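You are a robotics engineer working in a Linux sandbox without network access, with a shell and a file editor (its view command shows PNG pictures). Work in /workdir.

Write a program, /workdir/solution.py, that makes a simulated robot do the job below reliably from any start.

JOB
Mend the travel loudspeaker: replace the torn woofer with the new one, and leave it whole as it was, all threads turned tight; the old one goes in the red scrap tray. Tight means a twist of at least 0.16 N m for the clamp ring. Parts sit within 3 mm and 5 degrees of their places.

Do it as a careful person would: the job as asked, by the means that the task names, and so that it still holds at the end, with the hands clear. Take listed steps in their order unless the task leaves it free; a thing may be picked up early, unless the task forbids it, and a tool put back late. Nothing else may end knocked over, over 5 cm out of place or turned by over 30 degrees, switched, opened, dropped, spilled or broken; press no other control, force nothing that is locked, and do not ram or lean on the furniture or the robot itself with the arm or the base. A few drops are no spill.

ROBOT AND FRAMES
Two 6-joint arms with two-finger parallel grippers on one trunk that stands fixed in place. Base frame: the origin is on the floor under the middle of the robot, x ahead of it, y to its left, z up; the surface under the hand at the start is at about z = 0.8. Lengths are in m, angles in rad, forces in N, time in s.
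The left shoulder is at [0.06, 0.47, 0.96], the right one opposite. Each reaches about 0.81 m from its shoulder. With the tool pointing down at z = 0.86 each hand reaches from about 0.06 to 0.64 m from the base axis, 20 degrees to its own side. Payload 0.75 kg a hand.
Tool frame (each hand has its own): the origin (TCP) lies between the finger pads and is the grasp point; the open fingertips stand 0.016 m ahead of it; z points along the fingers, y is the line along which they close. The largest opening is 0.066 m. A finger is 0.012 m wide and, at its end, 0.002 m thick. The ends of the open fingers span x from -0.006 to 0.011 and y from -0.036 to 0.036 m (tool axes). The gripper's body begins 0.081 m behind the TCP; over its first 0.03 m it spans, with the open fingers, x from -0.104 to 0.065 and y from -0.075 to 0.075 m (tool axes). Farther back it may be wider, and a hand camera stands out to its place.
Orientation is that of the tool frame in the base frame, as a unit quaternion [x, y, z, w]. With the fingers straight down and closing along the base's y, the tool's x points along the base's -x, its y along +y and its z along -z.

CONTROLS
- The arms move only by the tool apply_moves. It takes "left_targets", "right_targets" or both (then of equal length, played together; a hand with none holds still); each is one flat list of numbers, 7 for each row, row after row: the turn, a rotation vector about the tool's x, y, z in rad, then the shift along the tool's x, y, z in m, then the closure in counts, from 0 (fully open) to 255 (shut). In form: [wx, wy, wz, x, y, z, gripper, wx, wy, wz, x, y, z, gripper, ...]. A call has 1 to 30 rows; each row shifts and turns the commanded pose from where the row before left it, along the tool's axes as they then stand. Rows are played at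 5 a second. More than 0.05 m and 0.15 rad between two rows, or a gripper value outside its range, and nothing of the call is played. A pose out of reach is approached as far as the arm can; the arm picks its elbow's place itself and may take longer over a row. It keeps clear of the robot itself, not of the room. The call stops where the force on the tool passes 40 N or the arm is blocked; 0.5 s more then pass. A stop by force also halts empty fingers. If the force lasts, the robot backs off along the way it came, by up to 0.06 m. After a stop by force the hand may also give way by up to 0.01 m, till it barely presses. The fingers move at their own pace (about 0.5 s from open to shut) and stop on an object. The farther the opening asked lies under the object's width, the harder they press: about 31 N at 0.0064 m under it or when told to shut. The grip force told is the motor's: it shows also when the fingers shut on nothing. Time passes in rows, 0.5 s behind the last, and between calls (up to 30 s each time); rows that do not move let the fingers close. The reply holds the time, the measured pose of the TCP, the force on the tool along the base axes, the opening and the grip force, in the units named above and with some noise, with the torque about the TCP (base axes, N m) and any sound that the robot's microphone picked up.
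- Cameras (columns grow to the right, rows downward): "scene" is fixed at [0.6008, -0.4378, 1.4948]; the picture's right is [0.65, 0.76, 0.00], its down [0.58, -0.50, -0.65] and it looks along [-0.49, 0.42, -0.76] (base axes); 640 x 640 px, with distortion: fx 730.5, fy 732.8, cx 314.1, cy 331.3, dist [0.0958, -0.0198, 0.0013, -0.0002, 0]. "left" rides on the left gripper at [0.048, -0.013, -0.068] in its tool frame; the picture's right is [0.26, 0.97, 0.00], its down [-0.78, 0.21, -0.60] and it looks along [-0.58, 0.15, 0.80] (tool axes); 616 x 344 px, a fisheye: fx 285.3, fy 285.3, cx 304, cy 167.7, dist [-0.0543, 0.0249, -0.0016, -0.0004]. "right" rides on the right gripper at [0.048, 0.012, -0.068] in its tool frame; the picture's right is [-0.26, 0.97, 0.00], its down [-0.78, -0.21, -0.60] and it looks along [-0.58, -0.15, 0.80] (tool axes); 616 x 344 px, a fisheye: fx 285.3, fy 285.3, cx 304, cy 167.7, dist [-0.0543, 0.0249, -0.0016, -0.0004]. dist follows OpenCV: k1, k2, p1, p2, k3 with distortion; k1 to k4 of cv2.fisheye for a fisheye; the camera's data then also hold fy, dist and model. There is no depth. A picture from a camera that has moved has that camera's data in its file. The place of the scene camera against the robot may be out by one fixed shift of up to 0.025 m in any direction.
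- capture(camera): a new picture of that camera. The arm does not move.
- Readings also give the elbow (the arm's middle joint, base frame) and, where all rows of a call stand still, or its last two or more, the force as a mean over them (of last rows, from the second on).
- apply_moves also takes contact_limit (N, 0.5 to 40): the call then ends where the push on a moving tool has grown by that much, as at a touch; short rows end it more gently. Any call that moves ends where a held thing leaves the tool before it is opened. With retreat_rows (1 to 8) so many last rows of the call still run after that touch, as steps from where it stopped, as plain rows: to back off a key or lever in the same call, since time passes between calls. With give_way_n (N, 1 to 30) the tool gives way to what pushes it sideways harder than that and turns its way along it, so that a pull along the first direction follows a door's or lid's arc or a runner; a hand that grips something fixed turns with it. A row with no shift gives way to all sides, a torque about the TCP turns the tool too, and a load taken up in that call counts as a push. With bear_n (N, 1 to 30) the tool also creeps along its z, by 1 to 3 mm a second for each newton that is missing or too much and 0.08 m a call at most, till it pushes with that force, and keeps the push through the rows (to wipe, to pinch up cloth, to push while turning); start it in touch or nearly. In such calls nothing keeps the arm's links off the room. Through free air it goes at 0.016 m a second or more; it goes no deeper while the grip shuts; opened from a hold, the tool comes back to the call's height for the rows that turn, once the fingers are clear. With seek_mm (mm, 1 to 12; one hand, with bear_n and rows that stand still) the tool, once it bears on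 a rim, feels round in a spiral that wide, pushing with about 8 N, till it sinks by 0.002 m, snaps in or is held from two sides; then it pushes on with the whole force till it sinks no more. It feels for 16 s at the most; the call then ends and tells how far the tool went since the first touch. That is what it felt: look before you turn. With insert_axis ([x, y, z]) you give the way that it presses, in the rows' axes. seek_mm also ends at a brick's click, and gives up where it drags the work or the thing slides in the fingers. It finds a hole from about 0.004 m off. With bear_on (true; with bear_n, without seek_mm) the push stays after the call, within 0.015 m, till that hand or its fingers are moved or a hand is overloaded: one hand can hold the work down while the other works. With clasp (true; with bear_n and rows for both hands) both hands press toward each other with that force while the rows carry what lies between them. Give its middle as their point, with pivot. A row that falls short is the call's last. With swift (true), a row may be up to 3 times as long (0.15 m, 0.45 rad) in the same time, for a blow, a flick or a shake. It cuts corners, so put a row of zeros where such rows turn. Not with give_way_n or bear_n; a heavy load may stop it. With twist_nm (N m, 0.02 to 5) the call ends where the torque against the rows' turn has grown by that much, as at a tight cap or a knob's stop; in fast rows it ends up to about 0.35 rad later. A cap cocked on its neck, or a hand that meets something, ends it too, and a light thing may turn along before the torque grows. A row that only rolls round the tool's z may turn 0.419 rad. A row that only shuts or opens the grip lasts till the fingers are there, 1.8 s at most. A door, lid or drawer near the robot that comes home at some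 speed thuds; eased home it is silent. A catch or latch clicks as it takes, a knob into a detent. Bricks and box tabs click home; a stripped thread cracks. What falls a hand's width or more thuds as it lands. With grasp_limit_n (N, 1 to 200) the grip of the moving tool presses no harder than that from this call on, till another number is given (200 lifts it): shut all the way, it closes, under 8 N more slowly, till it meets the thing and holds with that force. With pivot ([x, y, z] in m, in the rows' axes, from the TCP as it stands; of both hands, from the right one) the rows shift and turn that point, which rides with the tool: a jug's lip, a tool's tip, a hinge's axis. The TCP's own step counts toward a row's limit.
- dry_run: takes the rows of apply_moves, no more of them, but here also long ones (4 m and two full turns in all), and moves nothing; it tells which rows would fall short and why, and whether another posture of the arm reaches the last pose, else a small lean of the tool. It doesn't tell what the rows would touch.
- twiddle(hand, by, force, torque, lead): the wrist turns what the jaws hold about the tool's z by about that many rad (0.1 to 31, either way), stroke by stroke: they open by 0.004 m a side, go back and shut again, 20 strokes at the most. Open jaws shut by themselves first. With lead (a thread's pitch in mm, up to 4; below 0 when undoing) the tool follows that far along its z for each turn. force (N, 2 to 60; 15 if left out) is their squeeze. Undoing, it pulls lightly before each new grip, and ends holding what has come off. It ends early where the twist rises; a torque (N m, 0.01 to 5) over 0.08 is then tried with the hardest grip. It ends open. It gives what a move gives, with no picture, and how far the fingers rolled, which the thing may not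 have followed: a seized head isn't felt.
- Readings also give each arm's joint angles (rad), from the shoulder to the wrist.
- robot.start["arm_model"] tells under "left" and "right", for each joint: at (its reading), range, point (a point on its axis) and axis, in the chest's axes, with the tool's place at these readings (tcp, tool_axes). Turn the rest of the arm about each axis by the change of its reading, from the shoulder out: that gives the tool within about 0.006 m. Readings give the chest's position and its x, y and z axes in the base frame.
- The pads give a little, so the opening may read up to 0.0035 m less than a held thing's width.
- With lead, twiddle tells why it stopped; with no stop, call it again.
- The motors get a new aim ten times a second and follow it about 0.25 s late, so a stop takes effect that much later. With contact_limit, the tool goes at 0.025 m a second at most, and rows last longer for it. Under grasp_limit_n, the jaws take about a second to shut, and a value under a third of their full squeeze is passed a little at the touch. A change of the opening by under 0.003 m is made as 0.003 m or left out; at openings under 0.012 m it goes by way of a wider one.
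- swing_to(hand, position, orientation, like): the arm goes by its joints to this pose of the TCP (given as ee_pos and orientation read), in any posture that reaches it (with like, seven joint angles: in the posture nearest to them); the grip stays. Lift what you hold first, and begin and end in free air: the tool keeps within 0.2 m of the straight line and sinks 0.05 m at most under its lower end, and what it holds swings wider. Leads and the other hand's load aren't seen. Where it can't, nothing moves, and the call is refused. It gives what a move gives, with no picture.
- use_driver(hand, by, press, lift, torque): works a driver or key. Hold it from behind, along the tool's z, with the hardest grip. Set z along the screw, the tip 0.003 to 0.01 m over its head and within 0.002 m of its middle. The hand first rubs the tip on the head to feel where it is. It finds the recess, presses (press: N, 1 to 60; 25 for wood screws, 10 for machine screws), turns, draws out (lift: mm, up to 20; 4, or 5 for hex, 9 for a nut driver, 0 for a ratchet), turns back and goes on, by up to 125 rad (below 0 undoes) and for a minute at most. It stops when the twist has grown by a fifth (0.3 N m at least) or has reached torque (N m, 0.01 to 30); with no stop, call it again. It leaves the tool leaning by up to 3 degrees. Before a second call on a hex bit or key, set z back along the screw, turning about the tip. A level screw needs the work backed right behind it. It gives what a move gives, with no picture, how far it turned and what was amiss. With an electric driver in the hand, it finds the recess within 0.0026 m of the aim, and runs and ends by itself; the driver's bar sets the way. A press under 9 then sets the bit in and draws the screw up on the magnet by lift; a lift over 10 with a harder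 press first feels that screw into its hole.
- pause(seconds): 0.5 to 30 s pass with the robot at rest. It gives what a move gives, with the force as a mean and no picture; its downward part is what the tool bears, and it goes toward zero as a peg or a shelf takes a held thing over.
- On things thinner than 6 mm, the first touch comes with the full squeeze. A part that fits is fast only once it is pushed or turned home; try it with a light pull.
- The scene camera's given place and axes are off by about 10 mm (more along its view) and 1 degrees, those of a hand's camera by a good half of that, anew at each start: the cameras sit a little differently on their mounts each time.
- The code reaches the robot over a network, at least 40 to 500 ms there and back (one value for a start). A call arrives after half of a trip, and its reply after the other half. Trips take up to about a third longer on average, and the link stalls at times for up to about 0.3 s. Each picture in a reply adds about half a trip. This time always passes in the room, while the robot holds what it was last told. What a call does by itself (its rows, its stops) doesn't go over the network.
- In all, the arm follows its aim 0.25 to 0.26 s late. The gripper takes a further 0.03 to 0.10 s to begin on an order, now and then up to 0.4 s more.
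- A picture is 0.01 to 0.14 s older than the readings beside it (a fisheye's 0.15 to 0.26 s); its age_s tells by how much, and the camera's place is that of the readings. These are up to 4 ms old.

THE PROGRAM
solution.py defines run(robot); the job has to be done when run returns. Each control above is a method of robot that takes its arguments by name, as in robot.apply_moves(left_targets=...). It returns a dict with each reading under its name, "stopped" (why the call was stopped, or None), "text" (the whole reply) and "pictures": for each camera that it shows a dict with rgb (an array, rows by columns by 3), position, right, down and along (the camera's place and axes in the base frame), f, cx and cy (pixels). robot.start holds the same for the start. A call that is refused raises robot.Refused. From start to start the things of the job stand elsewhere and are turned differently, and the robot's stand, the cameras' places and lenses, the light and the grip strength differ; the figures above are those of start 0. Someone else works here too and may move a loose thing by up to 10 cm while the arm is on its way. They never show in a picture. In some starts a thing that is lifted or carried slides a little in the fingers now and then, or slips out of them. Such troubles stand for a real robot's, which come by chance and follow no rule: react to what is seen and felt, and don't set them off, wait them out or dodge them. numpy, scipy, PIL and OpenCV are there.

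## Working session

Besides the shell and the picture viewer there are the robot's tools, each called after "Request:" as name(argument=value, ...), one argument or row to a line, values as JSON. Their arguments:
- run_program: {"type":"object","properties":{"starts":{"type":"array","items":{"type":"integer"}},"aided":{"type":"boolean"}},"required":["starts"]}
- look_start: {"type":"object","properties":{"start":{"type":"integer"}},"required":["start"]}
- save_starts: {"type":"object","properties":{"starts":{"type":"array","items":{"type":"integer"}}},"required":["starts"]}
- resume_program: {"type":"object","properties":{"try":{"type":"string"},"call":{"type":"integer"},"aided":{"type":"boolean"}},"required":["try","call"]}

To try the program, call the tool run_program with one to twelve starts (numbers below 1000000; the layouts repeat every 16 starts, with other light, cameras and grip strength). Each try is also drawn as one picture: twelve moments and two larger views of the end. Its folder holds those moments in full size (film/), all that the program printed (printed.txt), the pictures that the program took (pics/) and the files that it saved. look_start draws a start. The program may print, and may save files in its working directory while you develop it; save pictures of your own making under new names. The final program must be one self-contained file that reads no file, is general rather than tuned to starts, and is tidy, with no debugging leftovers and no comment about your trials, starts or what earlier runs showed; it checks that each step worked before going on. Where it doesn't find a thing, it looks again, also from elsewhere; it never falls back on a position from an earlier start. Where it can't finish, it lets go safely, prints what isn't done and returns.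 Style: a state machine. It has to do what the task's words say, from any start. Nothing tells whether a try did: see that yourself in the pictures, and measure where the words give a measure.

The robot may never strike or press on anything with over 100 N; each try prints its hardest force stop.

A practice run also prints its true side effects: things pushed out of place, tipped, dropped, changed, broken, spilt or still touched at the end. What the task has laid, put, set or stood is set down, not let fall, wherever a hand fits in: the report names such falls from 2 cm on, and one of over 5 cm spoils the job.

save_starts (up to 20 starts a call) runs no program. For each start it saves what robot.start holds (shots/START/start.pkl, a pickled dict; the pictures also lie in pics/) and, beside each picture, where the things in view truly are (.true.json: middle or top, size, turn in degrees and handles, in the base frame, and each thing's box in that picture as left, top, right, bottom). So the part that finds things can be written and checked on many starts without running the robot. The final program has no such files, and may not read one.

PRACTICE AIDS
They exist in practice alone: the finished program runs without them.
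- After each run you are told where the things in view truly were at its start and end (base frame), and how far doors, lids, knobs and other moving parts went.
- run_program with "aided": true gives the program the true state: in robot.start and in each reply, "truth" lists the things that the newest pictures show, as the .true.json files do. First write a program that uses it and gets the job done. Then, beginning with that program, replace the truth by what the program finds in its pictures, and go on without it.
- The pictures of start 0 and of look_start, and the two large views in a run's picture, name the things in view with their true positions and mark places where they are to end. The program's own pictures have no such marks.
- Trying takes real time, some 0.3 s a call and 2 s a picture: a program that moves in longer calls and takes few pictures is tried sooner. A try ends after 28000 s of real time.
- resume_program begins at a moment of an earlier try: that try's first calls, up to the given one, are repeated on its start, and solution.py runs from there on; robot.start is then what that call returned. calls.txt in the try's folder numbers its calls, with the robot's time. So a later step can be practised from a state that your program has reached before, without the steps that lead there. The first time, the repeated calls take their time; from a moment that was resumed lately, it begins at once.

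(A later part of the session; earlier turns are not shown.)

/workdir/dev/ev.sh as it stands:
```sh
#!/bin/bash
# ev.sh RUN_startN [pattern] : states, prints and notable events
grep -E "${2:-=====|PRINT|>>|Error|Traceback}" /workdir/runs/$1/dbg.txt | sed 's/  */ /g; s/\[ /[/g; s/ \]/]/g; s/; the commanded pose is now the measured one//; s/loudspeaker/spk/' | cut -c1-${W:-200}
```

```bash
cd /workdir; cat dev/src/60_hands.py; cat dev/src/40_arm.py
```

```text
# ---------------------------------------------------------------- the hands among the things

PARKED = np.array([0.0, -0.35, 2.0, 0.0, 1.3, 0.0])
FREE_HEIGHT = TABLE + 0.085         # an empty hand travels above everything on the near part of the bench
CARRY_HEIGHT = TABLE + 0.035        # a part is carried low, and raised only over what is in its way
LEANS = np.radians([0, -10, 10, -20, 20, -30, 30])
FULL_LEANS = np.radians([0, -15, 15, -30, 30, -45, 45])
ON_EDGE = np.pi / 2


@dataclass
class Stance:
    """A pose that a hand can take up, and how awkward it is."""
    hand: "Hand"
    tool: np.ndarray
    q: np.ndarray
    balls: np.ndarray
    room: float
    cost: float


def easiest(stances):
    return min(filter(None, stances), key=lambda stance: stance.cost, default=None)


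def likeness(q, postures):
    return sum(max(0.0, 1 - np.linalg.norm((q - other) * [1, 1, 1, 1.2, 1.2, 0.6])) for other in postures)


def turns_of(frame, count=12):
    return [frame @ flat_pose(0, 0, 0, 2 * np.pi * index / count) for index in range(count)]


class Hand(Arm):
    """An arm that finds its way among the things, and takes and places them by sight."""

    def __init__(self, cell, name):
        super().__init__(cell.robot, name, cell.robot.start)
        self.cell = cell
        self.sightings = 0
        self.part = None
        self.held = None        # the held part's frame in the tool's
        self.askew = False      # whether it may have tipped in the fingers by an unknown angle
        self.shunned = []       # joint readings at which a step has failed

    def stretch(self, point):
        return apart(point, self.chain.shoulder)

    def load(self, q=None):
        return self.tool(q) @ self.held

    # ------------------------------------------------ choosing poses

    def stance(self, tool, solids, opening=WIDEST):
        q = self.joints_for(tool)
        if tool[2, 2] > -0.64 or not (posture_ok(q) and posture_ok(self.joints_for(shifted(tool, Z * 0.035)))):
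            return None
        balls = arm_balls(self, q, opening)
        room = solid_gap(balls, solids)
        slant = np.arccos(min(-tool[2, :3] @ unit(TIP - self.mount[:3, 3]), 1))
        cost = ((np.pi - tilt_of(tool)) ** 2 + 0.3 * slant ** 2 + 0.1 * abs(q[3]) + 0.01 * q[5] ** 2
                + 25 * max(0.0, 0.015 - room) + max(0.0, 0.9 - q[2]) + max(0.0, 0.6 - q[4])
                + 0.5 * likeness(q, self.shunned))
        if apart(tool[:3, 3], self.cell.case[:3, 3]) < 0.02:    # the camera doesn't see what lies under itself
            cost += 0.6 * max(0.0, tool[:3, 0] @ self.cell.case[:3, 0] - 0.3)
        return Stance(self, tool, q, balls, room, cost) if room > 0.002 else None

    def grasps(self, part, frame, leans):
        solids, headings = self.cell.obstacles(part, frame), HEADINGS
        if np.sin(tilt_of(frame)) > 0.2:
            headings = np.arctan2(frame[1, 2], frame[0, 2]) + np.array([0, np.pi])
        found = [self.stance(grasp_pose(part, frame, hand_axes(*angles)), solids) for angles in grid(headings, leans)]
        return sorted(filter(None, found), key=lambda stance: stance.cost)

    def presses(self, spot, leans, solids):
        """Stances with the shut fingertips on the spot."""
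        axes = [hand_axes(*angles) for angles in grid(HEADINGS, leans)]
        return list(filter(None, [self.stance(placed(spot, each, lowest_corner(each)), solids, 0.0) for each in axes]))

    def placing(self, part, held, targets, start):
        """The easiest stance with the part, held like that, at one of the targets; the grille rather at the first."""
        solids = self.cell.obstacles(part, targets[0])
        found = [self.stance(target @ inverse(held), solids) for target in targets]
        for index, stance in enumerate(found):
            if stance:
                stance.cost += 0.03 * abs(stance.q[5] - start[5]) + 0.5 * (part is GRILLE and index > 0)
        return easiest(found)

    # ------------------------------------------------ getting about

    def balls(self, q):
        balls = arm_balls(self, q, self.opening)
        if self.part:
            rim = circle(8) * (self.part.radius - 0.006)
            rims = np.r_[rim - Z * 0.006, rim - Z * (self.part.height - 0.006)]
            balls = np.r_[balls, np.c_[apply(self.load(q), rims), np.full(16, 0.006 + 0.012 * self.askew)]]
        return balls

    def raised(self, q, lift):
        return q - np.eye(6)[1] * lift / max(0.15, self.stretch(self.tool(q)[:3, 3]))

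    def route(self, waypoints):
        """A way through the joints, raised at the shoulder over whatever lies on it."""
        path, solids = [self.q], self.cell.solids()
        for goal in waypoints:
            distance = np.linalg.norm(gap(self.tool(goal), self.tool(path[-1]))[:3])
            count = int(max((abs(goal - path[-1]) / [1, 1, 1, 1, 1, 1.2]).max() / 0.1, distance / 0.025)) + 1
            path += list(np.linspace(path[-1], goal, count + 1)[1:])
        path = np.array(path)
        high = path.copy()
        for _ in range(2):
            floor = CARRY_HEIGHT if self.part else FREE_HEIGHT
            high = np.array([self.raised(q, lift_needed(self.balls(q), solids, floor, 0.012)) for q in high])
        high[:, 1] = path[:, 1] - ndimage.maximum_filter1d(path[:, 1] - high[:, 1], 3)
        return [*high, path[-1]]

    def gap_to_other(self, path):
        return ball_gap(np.array([self.balls(q) for q in path]), self.other.balls(self.other.q)).min()

    def travel(self, goal):
        """Through free air to these joint readings, drawn in on the way where the other hand is near."""
        if goal is None or joint_room(goal) < 0.02:
            raise Trouble(f"the {self.name} arm can't reach its next pose")
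        start_in, goal_in = (q + (PARKED - q) * [0, 0.45, 0.45, 0, 0, 0] for q in (self.q, goal))
        best = (min(0.004, self.gap_to_other([self.q]) - 0.005), None)
        for detour in ([], [goal_in], [start_in], [start_in, goal_in]):
            path = self.route(detour + [goal])
            if self.gap_to_other(path) > best[0] + 0.002:
                best = (self.gap_to_other(path), path)
            if best[0] > 0.03:
                break
        if best[1] is None:
            raise Trouble("the hands are in each other's way")
        self.follow(best[1], rest=1)

    def hover(self, tool, height):
        self.travel(self.joints_for(shifted(tool, Z * height)))

    def rise(self, height=0.03):
        """Straight up; where the arm is too stretched for that, by the shoulder alone."""
        self.follow(self.line(shifted(self.tool(), Z * height), 0.005) or [self.raised(self.q, height)], rest=1)

    def park(self):
        goal = np.r_[PARKED[:5], np.clip(self.q[5], -1.5, 1.5)]
        if abs(self.q - goal).max() > 0.1:
            self.travel(goal)

    # ------------------------------------------------ looking

    def viewpoints(self, point, distance):
        """Joint readings at which the camera sees the point past the fingertips, each with the view's slant."""
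        camera = self.mount[:3, 3]
        sight = unit(TIP + X * 0.008 - camera)
        for angles in grid(HEADINGS, FULL_LEANS):
            axes = hand_axes(*angles)
            q = self.joints_for(placed(point, axes, camera + sight * distance))
            if posture_ok(q, 0.15) and not lift_needed(self.balls(q), [], FREE_HEIGHT, 0.0):
                yield q, np.arccos(min(-(axes @ sight)[2], 1))

    def go_to_view(self, point, distance, unlike=()):
        """Bring the camera near the point, in a posture that differs from those in `unlike`; False if out of reach."""
        def cost(choice):
            q, slant = choice
            return slant ** 2 + 0.25 * abs(q - self.q).max() + 0.1 * abs(q[3]) + 3 * likeness(q, unlike)

        for farther in (1.0, 1.25, 1.6, 2.0):
            choices = list(self.viewpoints(point, distance * farther))
            if choices:
                self.other.park()
                self.travel(min(choices, key=cost)[0])
                return True
        return False

    def check_grip(self):
        if not self.holds(self.part):
            raise Trouble(f"the {self.part.name} has slipped from the fingers")

    def check_load(self, view):
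        """Make sure that the part is still held, and measure how it now sits in the fingers."""
        self.check_grip()
        if self.part is TORN or not upright(self.load()):
            return
        seen = see_part(view, self.part, self.load(), 0.008, 0.002, 3)
        self.askew = seen is None
        if seen:
            tilted = tilt_of(seen.frame) > np.radians(1.5 if self.part is GRILLE else 4)
            self.held = inverse(self.tool()) @ (seen.frame if tilted else levelled(seen.frame))

    def sight_case(self, reach=0.012):
        """Look at the case, and at what the hand holds; returns the case's pose and the view."""
        view = self.look()
        if self.part:
            self.check_load(view)
        case = self.cell.sight_case(self, view, reach, [(self.part, self.load())] if self.part else [])
        if case is None:
            self.cell.lose(SPEAKER)
        return case, view

    def sight(self, part, reach, view=None):
        """The pose of a part that lies on the bench or in the tray, or sits in the case."""
        cell, seated = self.cell, part is NECK or self.cell.where[part] is Place.CASE
        if seated and (part in (NECK, TORN) or cell.untouched(part)):
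            return self.sight_case(reach)[0] @ pose(Z * part.seat)
        view = view or self.look()
        if seated:
            case = cell.sight_case(self, view, reach)
            if seen := see_part(view, part, cell.seat(part), reach if case is None else 0.008, 0.003, 3):
                return levelled(seen.frame)
            cell.lose(SPEAKER if case is None else part)
        if part is TORN or cell.astray(part):
            frame = locate([view], part, cell.frames[part], min(reach, 0.02), any_tilt=False)
        else:
            seen = see_part(view, part, cell.frames[part], reach, 0.002, 2) or cell.spot(view, part)
            frame = seen.frame if seen else None
        if frame is None:
            cell.lose(part)
        cell.note(part, frame)
        return levelled(frame) if upright(frame) else frame

    def inspect(self, part, guess):
        """The pose of a part that may lie anyhow, from close views from two sides; or None."""
        views, postures = [], []
        while len(views) < 2 and self.go_to_view(middle_of(part, guess), 0.17, postures):
            postures.append(self.q.copy())
            views.append(self.look())
            self.cell.sight_case(self, views[-1])
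        return identify(views, part, guess) if views else None

    # ------------------------------------------------ taking and placing

    def touch(self, tool):
        self.settle(shifted(tool, Z * 0.008), 0.0015, 0.003)
        self.move(shifted(tool, -Z * 0.002), step=0.003, rest=1)

    def reach_for(self, part, stance):
        """Bring the open fingers round the part; returns its pose."""
        known, axes = self.cell.frame_of(part), stance.tool[:3, :3]
        top = known[2, 3] + (0.0 if upright(known) else extent(part, known[:3, 2])[1])
        depth = top - apply(stance.tool, lowest_corner(axes))[2]
        self.hover(stance.tool, depth + 0.025)
        frame = self.sight(part, 0.03)
        if apart(frame[:3, 3], known[:3, 3]) > 0.02:
            raise Trouble(f"the {part.name} stands elsewhere than planned for")
        self.move(shifted(grasp_pose(part, frame, axes), Z * (depth + 0.007)), rest=1)
        above, frame = frame, self.sight(part, 0.01)
        if apart(frame[:3, 3], above[:3, 3]) > 0.008:
            raise Trouble(f"the {part.name} has moved")
        self.settle(grasp_pose(part, frame, axes))
        return frame

    def clasp(self, part):
        self.grip()
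        if not self.holds(part):
            raise Trouble(f"the fingers have not closed on the {part.name}")

    def gripped(self, part, known):
        """The pose of a part that the fingers have closed on, which may have shifted it a little."""
        seen = see_part(self.look(), part, known, 0.008, 0.003, 3)
        return levelled(seen.frame) if seen else known

    def take_up(self, part, held):
        self.part, self.held, self.askew = part, held, False
        self.cell.where[part] = Place.HAND
        self.cell.handled.add(part)

    def pick(self, part, stance):
        self.other.park()
        frame = self.reach_for(part, stance)
        self.clasp(part)
        self.take_up(part, held_frame(self.tool(), frame))
        self.rise()
        self.check_load(self.look())

    def holding_at(self, frame, height=0.0):
        """The tool's pose at which the held part is that much above the frame."""
        return shifted(frame, Z * height) @ inverse(self.held)

    def bring_over(self, targets, height):
        """Carry the part above the easiest of the targets, which is returned."""
        stance = self.placing(self.part, self.held, targets, self.q)
        if stance is None:
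            raise Trouble(f"the {self.name} arm can't bring the {self.part.name} to its place")
        self.hover(stance.tool, height)
        return stance.tool @ self.held

    def lower(self, frame, across=0.003):
        """Lower the part to the frame, and on until it bears on something."""
        self.settle(self.holding_at(frame, 0.006), across, 0.003)
        for depth in (0.006, 0.011, 0.016):
            self.move(self.holding_at(frame, -depth), step=0.003, rest=1)
            if self.load()[2, 3] > frame[2, 3] - depth + 0.0035:
                return

    def let_go(self):
        part, frame = self.part, self.load()
        self.release()
        self.part = None
        self.cell.note(part, frame)

    def draw_back(self):
        """Let go of whatever isn't being carried, and rise clear of the things."""
        self.relax()
        if self.part and not self.holds(self.part):
            part = self.part
            self.let_go()
            self.cell.where[part] = Place.UNKNOWN
        elif not self.part and self.closure and self.opening > 0.01:
            self.release()
        if lift_needed(self.balls(self.q), self.cell.solids(), TABLE + 0.02, 0.008):
            self.rise()

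    def put_down_here(self):
        """Lower the held part till it bears on whatever is under it, and let go."""
        while self.tool()[2, 3] > TABLE:
            height = self.tool()[2, 3]
            self.move(shifted(self.tool(), -Z * 0.015), 0.005, rest=1)
            if self.tool()[2, 3] > height - 0.005:
                break
        self.let_go()
        self.rise()

    def choose_spot(self, hands, suits):
        """A bare spot for the held part and its poses there: upright if it can be, else on its edge, else as it is."""
        for tilt, room in grid([0.0, ON_EDGE, tilt_of(self.load())], [0.012, 0.0]):
            for spot in islice(self.cell.free_spots(self.part, hands), 8 if room else 60):
                targets = resting(self.part, spot, tilt)
                stance = self.placing(self.part, self.held, targets, self.q)
                if stance and stance.room > room and suits(targets[0]):
                    return spot, targets
        raise Trouble(f"there is no room to set the {self.part.name} down")

    def put_down(self, hands, suits=lambda frame: True):
        """Set the held part down where it is handy for these hands."""
        cell = self.cell
        spot, targets = self.choose_spot(hands, suits)
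        target = self.bring_over(targets, CARRY_HEIGHT - TABLE)
        view = self.look()
        self.check_load(view)
        cell.notice(view)
        if min(solid.distance(spot) for solid in cell.solids()) < self.part.radius + 0.008:
            raise Trouble(f"the spot for the {self.part.name} is taken")
        bare, cell.bare = cell.bare, cell.bare & (apart(MAP, spot) > 0.015)     # if this fails, it isn't tried again
        self.lower(target)
        cell.bare = bare
        self.let_go()
        self.rise()


# ---------------------------------------------------------------- the arms

FRICTION_BAND = np.array([2.5, 18.5, 4.5, 2.5, 4.5, 3.0]) * 1e-3   # how far a joint trails its aim
LEAST_STEP = np.array([1.5, 3.0, 2.0, 2.0, 2.0, 6.0]) * 1e-3
STIFFNESS = np.array([130.0, 150.0, 370.0, 40.0, 95.0, 40.0])      # N m per rad
WRIST_ROLL = np.eye(6)[5]
WIDEST = 0.066


class Trouble(Exception):
    """A step did not work; the job goes on from what is then seen."""


class Arm:
    """One arm: its readings, the error of those readings, and moves that allow for joint friction."""

    def __init__(self, robot, name, start):
        self.robot, self.name = robot, name
        self.side = 1 if name == "left" else -1
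        self.signs = np.array([-self.side, 1, 1, -self.side, 1, -self.side])
        shoulder = np.array(start["arm_model"][name]["point"][1]) @ np.array(start["chest axes"])
        self.chain = Chain(shoulder + start["chest position"])
        self.error = np.zeros(9)        # joint offsets, then a shift of the whole arm
        self.other = None
        self.closure = 0.0
        self.heard = ""
        self.read(start)
        self.aim = self.q.copy()
        self.stated_mount = inverse(self.chain.forward(self.q)) @ View(start["pictures"][name]).frame
        self.mount = self.stated_mount

    def read(self, reply):
        self.q = np.delete(reply[self.name + "_joint angles"], 2) * self.signs
        self.refine(pose(reply[self.name + "_ee_pos"], Rotation.from_quat(reply[self.name + "_orientation"]).as_matrix()))
        self.opening = reply[self.name + "_grip_width"]
        self.force = np.array(reply[self.name + "_force"])
        self.torque = np.array(reply[self.name + "_ft_torque"])

    def refine(self, read_tool):
        """The stated tool pose is steadier than the stated joint angles."""
        weight = np.array([1, 1, 1, 0.2, 0.2, 0.2])
        rows = self.chain.jacobian(self.q) * weight[:, None]
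        miss = gap(read_tool, self.chain.forward(self.q)) * weight
        self.q = self.q + np.linalg.solve(rows.T @ rows + 1e-4 * np.eye(6), rows.T @ miss)

    def tool(self, q=None):
        """Where the tool truly is at these joint readings."""
        return shifted(self.chain.forward((self.q if q is None else q) + self.error[:6]), self.error[6:])

    def joints_for(self, tool, near=None):
        """The joint readings at which the tool truly has that pose, or None."""
        q = self.chain.solve(shifted(tool, -self.error[6:]), None if near is None else near + self.error[:6])
        return None if q is None else q - self.error[:6]

    def sag(self, q):
        lever = np.linalg.norm((self.chain.forward(q)[:3, 3] - self.chain.shoulder)[:2])
        return np.array([0, 0.047 * lever, 0.007, 0, 0, 0])

    def picture(self):
        return self.robot.capture(camera=self.name)["pictures"][self.name]

    def look(self):
        view = View(self.picture(), self.tool() @ self.mount)
        mask_fingers(view, self.tool(), self.opening)
        return view

    def command(self, method, **arguments):
        reply = getattr(self.robot, method)(**arguments)
        self.read(reply)
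        self.other.read(reply)
        self.heard += str(reply.get("heard") or "")
        return reply

    def anchor(self, aim):
        """Command these joint aims outright; rows are relative, and their small errors add up."""
        aim = np.clip(aim, JOINT_LOW + 0.02, JOINT_HIGH - 0.02)
        tool = self.chain.forward(aim)
        try:
            self.command("swing_to", hand=self.name, position=tool[:3, 3].tolist(),
                         orientation=Rotation.from_matrix(tool[:3, :3]).as_quat().tolist(),
                         like=np.insert(aim * self.signs, 2, 0.0).tolist())
            self.aim = aim
        except self.robot.Refused:      # a swing wants more room round the other hand than rows do
            self.play([aim])

    def relax(self):
        """Command the pose at which the arm is at rest where it stands."""
        self.anchor(self.q - self.sag(self.q))

    def play(self, aims, rest=0, **options):
        """Send the commanded pose through these joint aims; tells whether the twist limit ended the move."""
        aims = list(aims) + [aims[-1]] * rest
        rows, last, ends = [], self.aim, []
        for aim in aims:
            step = gap(self.chain.forward(aim), self.chain.forward(last))
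            count = int(max(np.linalg.norm(step[:3]) / 0.045, abs(aim - last).max() / 0.14, np.linalg.norm(step[3:]) / 0.14)) + 1
            if np.allclose(aim[:5], last[:5], rtol=0, atol=1e-9):
                count = int(abs(aim[5] - last[5]) / 0.3) + 1
            ends += list(np.linspace(last, aim, count + 1)[1:])
            last = aim
        for first, second in zip([self.aim] + ends, ends):
            step = inverse(self.chain.forward(first)) @ self.chain.forward(second)
            rows.append([*turn_vector(step[:3, :3]), *step[:3, 3], self.closure])
        for index in range(0, len(rows), 30):
            targets = {self.name + "_targets": np.ravel(rows[index:index + 30]).tolist()}
            reply = self.command("apply_moves", **targets, **options)
            self.aim = ends[index:index + 30][-1]
            if reply["stopped"]:
                self.aim, self.other.aim = self.q.copy(), self.other.q.copy()
                if "torque" in reply["stopped"]:
                    self.relax()
                    return True
                raise Trouble(f"the {self.name} arm was {reply['stopped'].split(';')[0]}")
            if "out of reach" in reply["text"]:
                raise Trouble(f"the {self.name} arm fell short")
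        return False

    def follow(self, path, rest=0):
        """Take the joints along the path, each aimed ahead by the band in which friction holds it."""
        lead, last, aims = np.zeros(6), self.q, []
        for q in path:
            moves = abs(q - last) > LEAST_STEP
            lead, last = np.where(moves, np.sign(q - last) * FRICTION_BAND, lead), np.where(moves, q, last)
            if not aims and len(path) > 1:
                aims.append(self.q + lead - self.sag(self.q))
            aims.append(q + lead - self.sag(q))
        self.play(aims, rest)

    def line(self, tool, step=0.02, start=None):
        """Joint readings along a straight way to that pose, or None where the arm can't follow it."""
        q = self.q if start is None else start
        first = self.tool(q)
        way = gap(tool, first)
        count = int(max(np.linalg.norm(way[:3]) / step, np.linalg.norm(way[3:]) / 0.12)) + 1
        path = []
        for share in np.linspace(0, 1, count + 1)[1:]:
            q = self.joints_for(nudge(first, way * share), q)
            if joint_room(q) < 0.02:
                return None
            path.append(q)
        return path

    def move(self, tool, step=0.02, rest=0):
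        path = self.line(tool, step)
        if path is None:
            raise Trouble(f"the {self.name} arm can't reach its next pose")
        self.follow(path, rest)

    def settle(self, tool, across=0.001, height=0.0015):
        """Move to the pose and trim, with as few joints as will do, until the tool is there."""
        self.anchor(self.aim)
        self.move(tool, step=0.004, rest=1)
        if self.tool()[2, 3] > tool[2, 3] + 0.015:
            raise Trouble(f"something is in the {self.name} hand's way")
        allowed = np.r_[across, across, height, np.radians([0.9, 0.9, 2.0])]
        lead, last, calm = np.zeros(6), np.zeros(6), False
        for slack in np.r_[np.ones(8), np.linspace(1, 2.5, 14)]:
            miss = gap(tool, self.tool()) / allowed
            there = max(np.hypot(*miss[:2]), abs(miss[2]), np.hypot(*miss[3:5]), abs(miss[5])) < slack + 0.25 * calm
            if there and calm:
                return
            if there:       # a joint that is still aimed ahead would creep on
                neutral = self.q - self.sag(self.q)
                self.play([np.clip(self.aim, neutral - FRICTION_BAND / 2, neutral + FRICTION_BAND / 2)], rest=1)
            else:
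                step = self.trim(self.chain.jacobian(self.q + self.error[:6]) / allowed[:, None], miss)
                lead = np.where(step * last > 0, lead + 0.6 * step, 0.8 * np.sign(step) * FRICTION_BAND)
                self.play([self.q + step + lead - self.sag(self.q)], rest=1)
                last = step
            calm = there
        raise Trouble(f"the {self.name} hand doesn't get to its place")

    @staticmethod
    def trim(rows, miss):
        """The joint step that best makes up the miss, given that each joint it moves adds its own scatter."""
        def outcome(used):
            step = np.zeros(6)
            step[used] = np.linalg.lstsq(rows[:, used], miss, rcond=None)[0]
            return ((rows @ step - miss) ** 2).sum() + 0.4 * ((rows * LEAST_STEP)[:, used] ** 2).sum(), step
        choices = grid(*[[False, True]] * 6)[1:]
        return min(map(outcome, choices), key=lambda found: found[0])[1]

    def set_opening(self, opening, force=200):
        self.closure = float(np.clip(255 * (1 - opening / WIDEST), 0, 255))
        self.play([self.aim], grasp_limit_n=force)

    def grip(self):
        """Shut the fingers softly, so that they centre what they meet, and then firmly."""
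        self.set_opening(0.0, force=4)
        self.play([self.aim], rest=1, grasp_limit_n=200)

    def release(self):
        """Open by degrees and with a light downward push, so that nothing drops or is jolted."""
        self.push(-Z * 3)
        self.set_opening(min(self.opening + 0.004, WIDEST))
        self.set_opening(WIDEST)

    def holds(self, part):
        radii = (part.radius, MAGNET_RADIUS) if part in (NEW, TORN) else (part.radius,)
        return self.closure > 0 and any(abs(self.opening + 0.0015 - 2 * radius) < 0.003 for radius in radii)

    def push(self, force, point=None, torques=(0 * Z,)):
        """Make the tool, which something holds where it is, push with that force, through each of the torques."""
        give = self.chain.jacobian(self.q + self.error[:6], point).T / STIFFNESS[:, None]
        self.play([self.q - self.sag(self.q) + give @ np.r_[force, torque] for torque in torques], rest=1)

    def roll_to(self, angle):
        self.play([self.aim + WRIST_ROLL * (angle - self.q[5])], rest=1)

    def roll_friction(self):
        """The twist that the wrist reads when it rolls clockwise in free air."""
        readings = []
        for _ in range(5):
            self.play([self.aim + WRIST_ROLL * 0.03], rest=1)
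            readings.append(self.torque @ -self.tool()[:3, 2])
        return max(*readings, 0.0)

    def screw(self, centre, angle, step=0.13, **options):
        """Turn the hand clockwise about the upright through `centre`, keeping up its push."""
        tool, q, aims = self.tool(), self.q, []
        for turned in np.linspace(0, angle, int(abs(angle) / step) + 2)[1:]:
            q = self.joints_for(pose(centre) @ flat_pose(0, 0, 0, -turned) @ pose(-centre) @ tool, q)
            if joint_room(q) < 0.02:
                raise Trouble(f"the {self.name} arm can't follow the turn")
            aims.append(self.aim + q - self.q)
        return self.play(aims, rest=1, **options)
```

```bash
cd /workdir; cat dev/e42.py; cat dev/build.sh; cat dev/footer.py; cat /tmp/drops.py; ls runs/068_start22
```

```text
def state():
    T = _NOW['truth']; g = lambda n: np.r_[np.array(T[n]['centre']) * 1e3, T[n]['yaw'], T[n]['tilt']]
    return np.array([g('travel loudspeaker'), g('clamp ring'), g('new woofer')])
def delta(tag, a):
    b = state(); d = b - a
    kick = abs(d[2, 3] - d[0, 3]) > 3 or np.linalg.norm(d[0, :2]) > 2.5
    return f"{tag}: case {d[0, [0, 1, 3]]} woofer {d[2, 3]:.0f} t{b[2, 4]:.0f} ring z{b[1, 2]:.0f} t{b[1, 4]:.0f} {'KICK' if kick else ''}"
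def experiment(r):
    cell = r.cell; rng = np.random.default_rng(SEED)
    hand = r.fetch(RING, turns_of(cell.seat(RING)))
    for n, off in enumerate(OFFSETS):
        targets = turns_of(cell.seat(RING) @ flat_pose(0, 0, 0, rng.uniform(0, 0.5)))
        seat = r.aim_at_case(hand, targets, THREAD_LENGTH + 0.02)
        a = rng.uniform(0, 6.3); shift = np.array([np.cos(a), np.sin(a), 0]) * off * 1e-3
        hand.settle(hand.holding_at(shifted(seat, shift), THREAD_LENGTH + 0.009), 0.0006, 0.0015)
        r.robot.capture(camera=hand.name); s0 = state()
        hand.set_opening(WIDEST)
        hand.part, cell.where[RING] = None, Place.CASE
        hand.rise(0.008); cell.case_may_have_moved(0.003)
        r.check_seat(hand, RING); one = delta('drop', s0); s1 = state()
        notes = []
        for tries in range(5):
            try:
                s1 = state(); ring = r.grip_ring(hand, rng.uniform(-2, 2)); notes.append(delta('grip', s1) if 'KICK' in delta('grip', s1) else '')
                if tries: hand.screw(ring[:3, 3], -0.4)
                else: hand.screw(ring[:3, 3], -0.1)
                if r.lift_ring(hand, ring): break
                notes.append('case came')
            except Trouble as t:
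                notes.append(str(t)[-24:]); r.recover(); cell.where[SPEAKER] = Place.BENCH; cell.where[RING] = Place.CASE
                hand.go_to_view(cell.case[:3, 3] + Z * 0.05, 0.17); hand.sight_case(0.03)
        D('CYCLE', n, 'aim', shift[:2] * 1e3, 'true', (s0[1] - s0[2])[:3], one, '|', *notes)
        cell.case_may_have_moved(0.02); hand.sight_case(0.03)
SEED = 2; OFFSETS = [0] * 6 + [1.0] * 10 + [1.6] * 10
#!/bin/bash
# build.sh -> final (no footer);  build.sh dbg -> with footer;  build.sh dev/eN.py -> experiment + footer;  CK=file.pkl embeds a checkpoint
cd /workdir
if [ -z "$1" ]; then cat dev/src/*.py > solution.py
elif [ "$1" = dbg ]; then cat dev/src/*.py dev/footer.py > solution.py
else cat dev/src/*.py "$@" dev/footer.py > solution.py; fi
if [ -n "$CK" ]; then echo "_STATE = '$(base64 -w0 $CK)'" >> solution.py; fi
python3 -m py_compile solution.py


# ---- development logging only
import pickle as _pickle, time as _time, traceback as _tb
np.set_printoptions(precision=1, suppress=True, linewidth=220)
_U = np.array([1e3, 1e3, 1e3, 57.3, 57.3, 57.3])
_dbg = open('dbg.txt', 'w'); _LOG = []; _NOW = {'truth': {}, 'n': 0, 'pic': 0, 't': 0}
def D(*a): print(f"[{_NOW['n']} p{_NOW['pic']} t{_NOW['t']:.0f}]", *a, file=_dbg, flush=True)
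def TR():
    T = _NOW['truth']
    return ' | '.join(f"{n.split()[-1 if n[0] in 'trc' and 'woofer' not in n else 0]} {np.round(np.array(T[n]['centre']) * 1e3).astype(int)} y{T[n]['yaw']:.0f} t{T[n]['tilt']}" for n in ('travel loudspeaker', 'round grille', 'clamp ring', 'torn woofer', 'new woofer') if n in T)
class _Proxy:
    def __init__(s, r): s.r = r; s.start = r.start; s.Refused = r.Refused; s.note(r.start)
    def note(s, rep):
        if rep.get('truth'): _NOW['truth'] = {t['name']: t for t in rep['truth'] if 'centre' in t}
    def __getattr__(s, m):
        def call(**k):
            rep = getattr(s.r, m)(**k); _NOW['n'] += 1; s.note(rep); _NOW['t'] = rep.get('t', _NOW['t'])
            if m == 'capture': _NOW['pic'] += 1
            small = {a: b for a, b in rep.items() if a != 'pictures'}
            small['pictures'] = {c: {a: b for a, b in p.items() if a != 'rgb'} for c, p in rep.get('pictures', {}).items()}
            _LOG.append((m, k, small))
            odd = [l for l in rep['text'].split('\n') if not l.startswith(('left_', 'right_', 'chest', 't:', 'taken')) and 'joints allow' not in l]
            odd = [l for l in odd if not l.startswith('stops so far')]
            if odd: D('  >>', m, odd)
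            return rep
        return call
_VIEWS = []
_look = Arm.look
def _look2(s):
    v = _look(s); _VIEWS.append((_NOW['pic'], s.name, v.frame, s.tool(), s.opening, _NOW['truth'])); return v
Arm.look = _look2
_learn = Cell.learn
def _learn2(s, arm, seen):
    m = gap(seen.frame, s.case); r = _learn(s, arm, seen)
    D('learn', arm.name, seen.support, round(seen.share, 2), 'miss', m * _U, 'rest', gap(r, s.case) * _U, 'case', s.case[:2, 3] * 1e3, round(np.degrees(yaw_of(s.case)), 1), 'err', np.degrees(arm.error[:6]), arm.error[6:] * 1e3); return r
Cell.learn = _learn2
_settle = Arm.settle
def _settle2(s, tool, *a, **k):
    n = _NOW['n']
    try: _settle(s, tool, *a, **k)
    finally: D('settle', s.name, _NOW['n'] - n, gap(s.tool(), tool) * _U)
Arm.settle = _settle2
class _P(_pickle.Pickler):
    def persistent_id(s, o):
        if isinstance(o, _Proxy): return 'robot'
        if isinstance(o, type) and globals().get(o.__name__) is o and o.__module__ == __name__: return o.__name__
class _UP(_pickle.Unpickler):
    def persistent_load(s, k): return s.robot if k == 'robot' else globals()[k]
def CK(obj, name):
    with open(f"ck_{_NOW['n']:04d}_{name}.pkl", 'wb') as f: _P(f).dump((obj, dict(_NOW)))
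def LOAD(robot):
    import base64, io
    u = _UP(io.BytesIO(base64.b64decode(_STATE))); u.robot = robot; obj, now = u.load(); _NOW.update(now); _NOW['pic'] = 0
    P = {p.name: p for p in (GRILLE, RING, TORN, NEW, TRAY, SPEAKER, NECK)}; c = obj.cell
    c.where, c.frames = ({P[k.name]: v for k, v in d.items()} for d in (c.where, c.frames))
    c.handled, obj.seated, obj.fastened = ({P[k.name] for k in d} for d in (c.handled, obj.seated, obj.fastened))
    for h in obj.hands: h.part = h.part and P[h.part.name]; h.__dict__.setdefault('askew', False)
    return obj
_step = Repair.step
def _step2(s, state):
    CK(s, state.name); D('=====', state.name, TR()); return _step(s, state)
Repair.step = _step2
_print = print
def print(*a, **k):
    if 'file' not in k: D('PRINT', *a)
    import sys
    if sys.exc_info()[0] not in (None, Trouble): D(_tb.format_exc())
    _print(*a, **k)
_push = Arm.push
def _push2(s, force, *a, **k):
    h = s.heard; _push(s, force, *a, **k)
    if abs(force[2]) > 10.5 or force[2] > 0: D('push', s.name, force[2], 'F', s.force, 'z', round(s.tool()[2, 3] * 1e3, 1))
Arm.push = _push2
_screw = Arm.screw
def _screw2(s, c, angle, *a, **k):
    r = _screw(s, c, angle, *a, **k); D('screw', round(angle, 2), 'Tz', s.torque[2], 'F', s.force[2], 'z', round(s.tool()[2, 3] * 1e3, 1), 'w', s.opening); return r
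Arm.screw = _screw2
_fric = Arm.roll_friction
def _fric2(s):
    r = _fric(s); D('friction', r); return r
Arm.roll_friction = _fric2
def _run(robot):
    if '_STATE' not in globals(): return Repair(robot).run()
    r = LOAD(robot)
    if 'experiment' in globals(): return experiment(r)
    for h in r.hands: h.relax = lambda h=h: h.__dict__.pop('relax')
    r.run()
def run(robot):
    try: _run(_Proxy(robot)); D('===== END', TR())
    except Exception: D(_tb.format_exc()); raise
    finally: _pickle.dump((_LOG, _VIEWS), open('log.pkl', 'wb'))

_identify = identify
def identify(views, part, guess):
    f = _identify(views, part, guess); D('identify', part.name, len(views), guess[:3, 3] * 1e3, None if f is None else (middle_of(part, f) * 1e3, round(np.degrees(tilt_of(f)))), '|', [t for t in TR().split('|') if part.name.split()[-1 if part is RING else 0] in t]); return f
_judge = Repair.judge
def _judge2(s, part, miss):
    D('judge', part.name, miss[:3, 3] * 1e3, round(np.degrees(tilt_of(miss)), 1)); _judge(s, part, miss)
Repair.judge = _judge2
import pickle,glob,re,numpy as np,os
np.set_printoptions(precision=1,suppress=True,linewidth=220)
def T(r): return {t['name']:t for t in r.get('truth') or [] if 'centre' in t}
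for d in sorted(glob.glob('/workdir/runs/0[4-9]*')):
    if not os.path.exists(d+'/log.pkl') or not os.path.exists(d+'/dbg.txt'): continue
    txt=open(d+'/dbg.txt').read()
    if 'SEAT_RING' not in txt: continue
    L=pickle.load(open(d+'/log.pkl','rb')); LOG=L[0]
    first=int(txt.split()[0][1:]); off=first if first>2 else 0
    marks=[(int(a),b) for a,b in re.findall(r'^\[(\d+) p\d+ t\d+\] ===== (\w+)',txt,re.M)]
    for (a,n),(b,_) in zip(marks,marks[1:]):
        if n!='SEAT_RING': continue
        last={}; drop=None; w0=None
        for i in range(a-off,min(b-off+8,len(LOG))):
            m,k,r=LOG[i]
            if m=='capture':
                t=T(r)
                if drop is not None:
                    g=lambda tt,n:(np.array(tt[n]['centre'])*1e3,tt[n]['yaw'],tt[n]['tilt']) if n in tt else (np.full(3,np.nan),np.nan,np.nan)
                    s0,r0,n0=[g(last,x) for x in('travel loudspeaker','clamp ring','new woofer')]
                    s1,r1,n1=[g(t,x) for x in('travel loudspeaker','clamp ring','new woofer')]
                    print(os.path.basename(d),drop,'w%.1f'%w0,'ringrel %4.0f wooferrel %4.0f'%((r0[1]-s0[1])%360,(n0[1]-s0[1])%360),'| case moved',np.linalg.norm(s1[0]-s0[0]).round(),round(s1[1]-s0[1]),'woofer dyaw',round(n1[1]-n0[1]) if n1[1]==n1[1] else None,'t',n1[2],'ring z',r1[0][2],'t',r1[2],'dyaw',round(r1[1]-r0[1]) if r1[1]==r1[1] else None); break
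                last.update(t)
            elif m=='apply_moves':
                arm='left' if 'left_targets' in k else 'right'
                rows=np.reshape(k[arm+'_targets'],(-1,7))
                if drop is None and rows[-1,6]==0 and 'grasp_limit_n' in k and i>a-off+12: drop=i+off+1
                elif drop is None: w0=r[arm+'_grip_width']*1e3
calls.txt
ck_0002_SEARCH.pkl
ck_0003_CALIBRATE.pkl
ck_0018_PULL_GRILLE.pkl
ck_0058_UNSCREW.pkl
ck_0142_SCRAP.pkl
ck_0165_INSERT.pkl
ck_0205_SEAT_RING.pkl
ck_0240_UNSCREW.pkl
ck_0246_SEARCH.pkl
ck_0248_UNSCREW.pkl
ck_0254_SEARCH.pkl
ck_0262_UNSCREW.pkl
ck_0268_SEARCH.pkl
ck_0276_UNSCREW.pkl
ck_0282_SEARCH.pkl
ck_0290_UNSCREW.pkl
ck_0296_SEARCH.pkl
dbg.txt
film
film.png
log.pkl
pics
printed.txt
solution.py
```

```bash
cd /workdir; python3 /tmp/drops.py; W=220 dev/ev.sh 068_start22 | sed -n '/SEAT_RING/,$p' | head -40; python3 dev/calls.py 068_start22 228 240
```

```text
043_start2 241 w49.1 ringrel  133 wooferrel  276 | case moved 0.0 0 woofer dyaw 0 t 0 ring z 856.0 t 0 dyaw 0
049_start1 209 w50.0 ringrel   70 wooferrel  196 | case moved 0.0 0 woofer dyaw 0 t 0 ring z 856.0 t 0 dyaw -2
049_start2 218 w50.3 ringrel  137 wooferrel  302 | case moved 0.0 0 woofer dyaw 0 t 0 ring z 856.0 t 0 dyaw 0
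050_start3 246 w49.3 ringrel  113 wooferrel   62 | case moved 1.0 0 woofer dyaw -11 t 0 ring z 856.0 t 0 dyaw -2
050_start4 217 w49.6 ringrel  135 wooferrel    1 | case moved 0.0 0 woofer dyaw 0 t 0 ring z 856.0 t 0 dyaw 0
050_start5 229 w50.0 ringrel  340 wooferrel   66 | case moved 0.0 0 woofer dyaw 1 t 0 ring z 856.0 t 0 dyaw 0
051_start11 225 w50.4 ringrel  138 wooferrel  236 | case moved 0.0 0 woofer dyaw 0 t 0 ring z 856.0 t 0 dyaw 1
051_start6 233 w50.3 ringrel  132 wooferrel  130 | case moved 0.0 0 woofer dyaw 0 t 0 ring z 856.0 t 0 dyaw 0
057_start6 242 w50.2 ringrel  340 wooferrel  255 | case moved 0.0 0 woofer dyaw 0 t 0 ring z 856.0 t 0 dyaw -1
057_start8 305 w49.5 ringrel   99 wooferrel   97 | case moved 0.0 0 woofer dyaw 0 t 0 ring z 856.0 t 0 dyaw 1
061_start7 388 w50.2 ringrel  347 wooferrel   48 | case moved 0.0 0 woofer dyaw 0 t 0 ring z 856.0 t 0 dyaw 0
062_start0 249 w49.7 ringrel   40 wooferrel  341 | case moved 13.0 18 woofer dyaw -15 t 8 ring z 856.0 t 0 dyaw -3
062_start10 229 w49.6 ringrel  334 wooferrel  127 | case moved 0.0 0 woofer dyaw 0 t 0 ring z 856.0 t 0 dyaw 0
062_start12 229 w50.2 ringrel   68 wooferrel  215 | case moved 0.0 0 woofer dyaw 0 t 0 ring z 856.0 t 0 dyaw 0
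062_start14 266 w49.3 ringrel   13 wooferrel   63 | case moved 211.0 177 woofer dyaw 96 t 164 ring z 816.0 t 164 dyaw 158
062_start15 253 w50.1 ringrel   92 wooferrel  164 | case moved 0.0 0 woofer dyaw 0 t 0 ring z 856.0 t 0 dyaw 0
062_start2 233 w49.1 ringrel  140 wooferrel  302 | case moved 0.0 0 woofer dyaw 0 t 0 ring z 856.0 t 0 dyaw -2
062_start9 289 w49.6 ringrel   48 wooferrel  178 | case moved 0.0 0 woofer dyaw 0 t 0 ring z 856.0 t 0 dyaw 0
067_start0 244 w50.0 ringrel   48 wooferrel  263 | case moved 0.0 0 woofer dyaw 0 t 0 ring z 856.0 t 0 dyaw 0
067_start13 359 w50.4 ringrel   75 wooferrel  161 | case moved 0.0 0 woofer dyaw 0 t 0 ring z 856.0 t 0 dyaw -1
067_start14 252 w50.4 ringrel  105 wooferrel   31 | case moved 0.0 0 woofer dyaw 0 t 0 ring z 856.0 t 0 dyaw 0
067_start15 246 w50.1 ringrel   98 wooferrel  167 | case moved 0.0 0 woofer dyaw 0 t 0 ring z 856.0 t 0 dyaw 0
067_start17 227 w50.0 ringrel   74 wooferrel  196 | case moved 0.0 0 woofer dyaw 0 t 0 ring z 856.0 t 0 dyaw 0
067_start19 229 w49.4 ringrel  106 wooferrel   62 | case moved 0.0 0 woofer dyaw 1 t 0 ring z 856.0 t 0 dyaw -1
068_start18 235 w48.9 ringrel  134 wooferrel  304 | case moved 104.0 -63 woofer dyaw 256 t 2 ring z 858.0 t 2 dyaw -64
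068_start20 264 w49.4 ringrel   71 wooferrel   27 | case moved 0.0 0 woofer dyaw 0 t 0 ring z 856.0 t 0 dyaw 0
068_start21 228 w50.0 ringrel   41 wooferrel   59 | case moved 0.0 0 woofer dyaw 0 t 0 ring z 856.0 t 0 dyaw -1
068_start22 235 w49.2 ringrel   12 wooferrel  202 | case moved 1928.0 120 woofer dyaw -161 t 66 ring z 798.0 t 2 dyaw 114
068_start23 234 w50.3 ringrel   13 wooferrel  133 | case moved 0.0 0 woofer dyaw 0 t 0 ring z 856.0 t 0 dyaw 0
068_start24 228 w49.6 ringrel   98 wooferrel   90 | case moved 0.0 0 woofer dyaw 0 t 0 ring z 856.0 t 0 dyaw 1
068_start25 295 w50.3 ringrel  282 wooferrel  153 | case moved 1.0 0 woofer dyaw 0 t 0 ring z 856.0 t 0 dyaw 0
068_start26 226 w49.9 ringrel  342 wooferrel  128 | case moved 0.0 0 woofer dyaw 0 t 0 ring z 856.0 t 0 dyaw 0
068_start27 232 w49.7 ringrel  105 wooferrel  236 | case moved 0.0 0 woofer dyaw 0 t 0 ring z 856.0 t 0 dyaw 0
068_start28 228 w49.5 ringrel   93 wooferrel  252 | case moved 0.0 0 woofer dyaw 0 t 0 ring z 856.0 t 0 dyaw 0
[205 p35 t358] ===== SEAT_RING spk [360 -162 824] y-74 t0 | grille [398 -55 810] y-90 t0 | ring [274 -185 808] y-47 t0 | torn [327 36 816] y-120 t0 | new [352 -132 843] y128 t0
[236 p40 t393] >> apply_moves ['heard: thud, thud', 'stopped in row 1 (right hand): the force on the tool passed its limit at 142 N (the readings are from after the stop)']
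[236 p40 t393] PRINT set the clamp ring on its thread: the right arm was stopped in row 1 (right hand): the force on the tool passed its limit at 142 N (the readings are from after the stop)
[237 p40 t394] >> swing_to ['heard: thud, thud']
[238 p40 t395] >> swing_to ['heard: thud']
[240 p40 t396] ===== UNSCREW spk [-1543 -465 766] y46 t2 | grille [398 -55 810] y-90 t0 | ring [-1564 -486 798] y52 t2 | torn [327 36 816] y-120 t0 | new [142 810 19] y-112 t79
[242 p41 t400] PRINT unscrew the clamp ring: the spk is not where it was
[246 p41 t404] ===== SEARCH spk [-1543 -465 766] y46 t2 | grille [398 -55 810] y-90 t0 | ring [-1564 -486 798] y52 t2 | torn [327 36 816] y-120 t0 | new [198 722 17] y-71 t66
[248 p42 t407] ===== UNSCREW spk [-1543 -465 766] y46 t2 | grille [398 -55 810] y-90 t0 | ring [-1564 -486 798] y52 t2 | torn [327 36 816] y-120 t0 | new [162 673 17] y94 t66
[250 p43 t411] PRINT unscrew the clamp ring: the spk is not where it was
[254 p43 t415] ===== SEARCH spk [-1543 -465 766] y46 t2 | grille [398 -55 810] y-90 t0 | ring [-1564 -486 798] y52 t2 | torn [327 36 816] y-120 t0 | new [162 673 17] y94 t66
[262 p47 t428] ===== UNSCREW spk [-1543 -465 766] y46 t2 | grille [398 -55 810] y-90 t0 | ring [-1564 -486 798] y52 t2 | torn [327 36 816] y-120 t0 | new [162 673 17] y94 t66
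[264 p48 t434] PRINT unscrew the clamp ring: the spk is not where it was
[268 p48 t437] ===== SEARCH spk [-1543 -465 766] y46 t2 | grille [398 -55 810] y-90 t0 | ring [-1564 -486 798] y52 t2 | torn [327 36 816] y-120 t0 | new [162 673 17] y94 t66
[276 p52 t450] ===== UNSCREW spk [-1543 -465 766] y46 t2 | grille [398 -55 810] y-90 t0 | ring [-1564 -486 798] y52 t2 | torn [327 36 816] y-120 t0 | new [162 673 17] y94 t66
[278 p53 t455] PRINT unscrew the clamp ring: the spk is not where it was
[282 p53 t459] ===== SEARCH spk [-1543 -465 766] y46 t2 | grille [398 -55 810] y-90 t0 | ring [-1564 -486 798] y52 t2 | torn [327 36 816] y-120 t0 | new [162 673 17] y94 t66
[290 p57 t472] ===== UNSCREW spk [-1543 -465 766] y46 t2 | grille [398 -55 810] y-90 t0 | ring [-1564 -486 798] y52 t2 | torn [327 36 816] y-120 t0 | new [162 673 17] y94 t66
[292 p58 t477] PRINT unscrew the clamp ring: the spk is not where it was
[296 p58 t481] ===== SEARCH spk [-1543 -465 766] y46 t2 | grille [398 -55 810] y-90 t0 | ring [-1564 -486 798] y52 t2 | torn [327 36 816] y-120 t0 | new [162 673 17] y94 t66
[305 p62 t499] PRINT Not done: unscrew the clamp ring; set the clamp ring on its thread; turn the clamp ring tight; set the grille on; press the grille home; slide the speaker back; check the work.
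[305 p62 t499] ===== END spk [-1543 -465 766] y46 t2 | grille [398 -55 810] y-90 t0 | ring [-1564 -486 798] y52 t2 | torn [327 36 816] y-120 t0 | new [162 673 17] y94 t66
228 apply r n2 t385 p[ 355.3 -131.1 888.7] q5 0.54 F[0 0 0] Tz0.01 w49.2
229 swing r n0 t385 p[ 355.3 -131.2 888.8] q5 0.54 F[0 1 0] Tz0.02 w49.2
230 apply r n5 t387 p[ 355.8 -130.3 878.4] q5 0.54 F[1 0 0] Tz0.00 w49.2
231 apply r n2 t388 p[ 355.3 -130.7 878.3] q5 0.54 F[ 0 0 -1] Tz-0.01 w49.2
232 apply r n2 t389 p[ 355.3 -130.7 878.3] q5 0.54 F[0 1 0] Tz0.00 w49.2
233 apply r n2 t390 p[ 354.6 -131.3 877.3] q5 0.54 F[3 2 0] Tz0.01 w49.2
234 apply r n2 t391 p[ 354.5 -131.3 877.3] q5 0.54 F[0 0 0] Tz-0.04 w49.2
235 apply r n1 t392 p[ 354.1 -130.8 877.3] q5 0.54 F[ 1 2 -1] Tz0.03 w66.0 {'grasp_limit_n': 200}
236 apply r n4 t393 p[ 280.6 -114.5 943.3] q5 0.35 F[-2 0 -2] Tz-0.09 w66.0 stopped in row 1 (right hand): the force on the tool passed thud, thud
237 swing l n0 t394 p[ 345.5 471. 1047.5] q5 -0.51 F[1 0 0] Tz0.04 w66.0 thud, thud
238 swing r n0 t395 p[ 278.4 -113.3 947.9] q5 0.34 F[ 0 0 -1] Tz0.00 w66.0 thud
239 apply l n1 t395 p[ 345.4 471.1 1047.6] q5 -0.51 F[1 0 0] Tz0.02 w66.0 {'grasp_limit_n': 200}
240 apply r n1 t396 p[ 278.4 -113.3 947.9] q5 0.34 F[1 1 0] Tz0.00 w66.0 {'grasp_limit_n': 200}
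```

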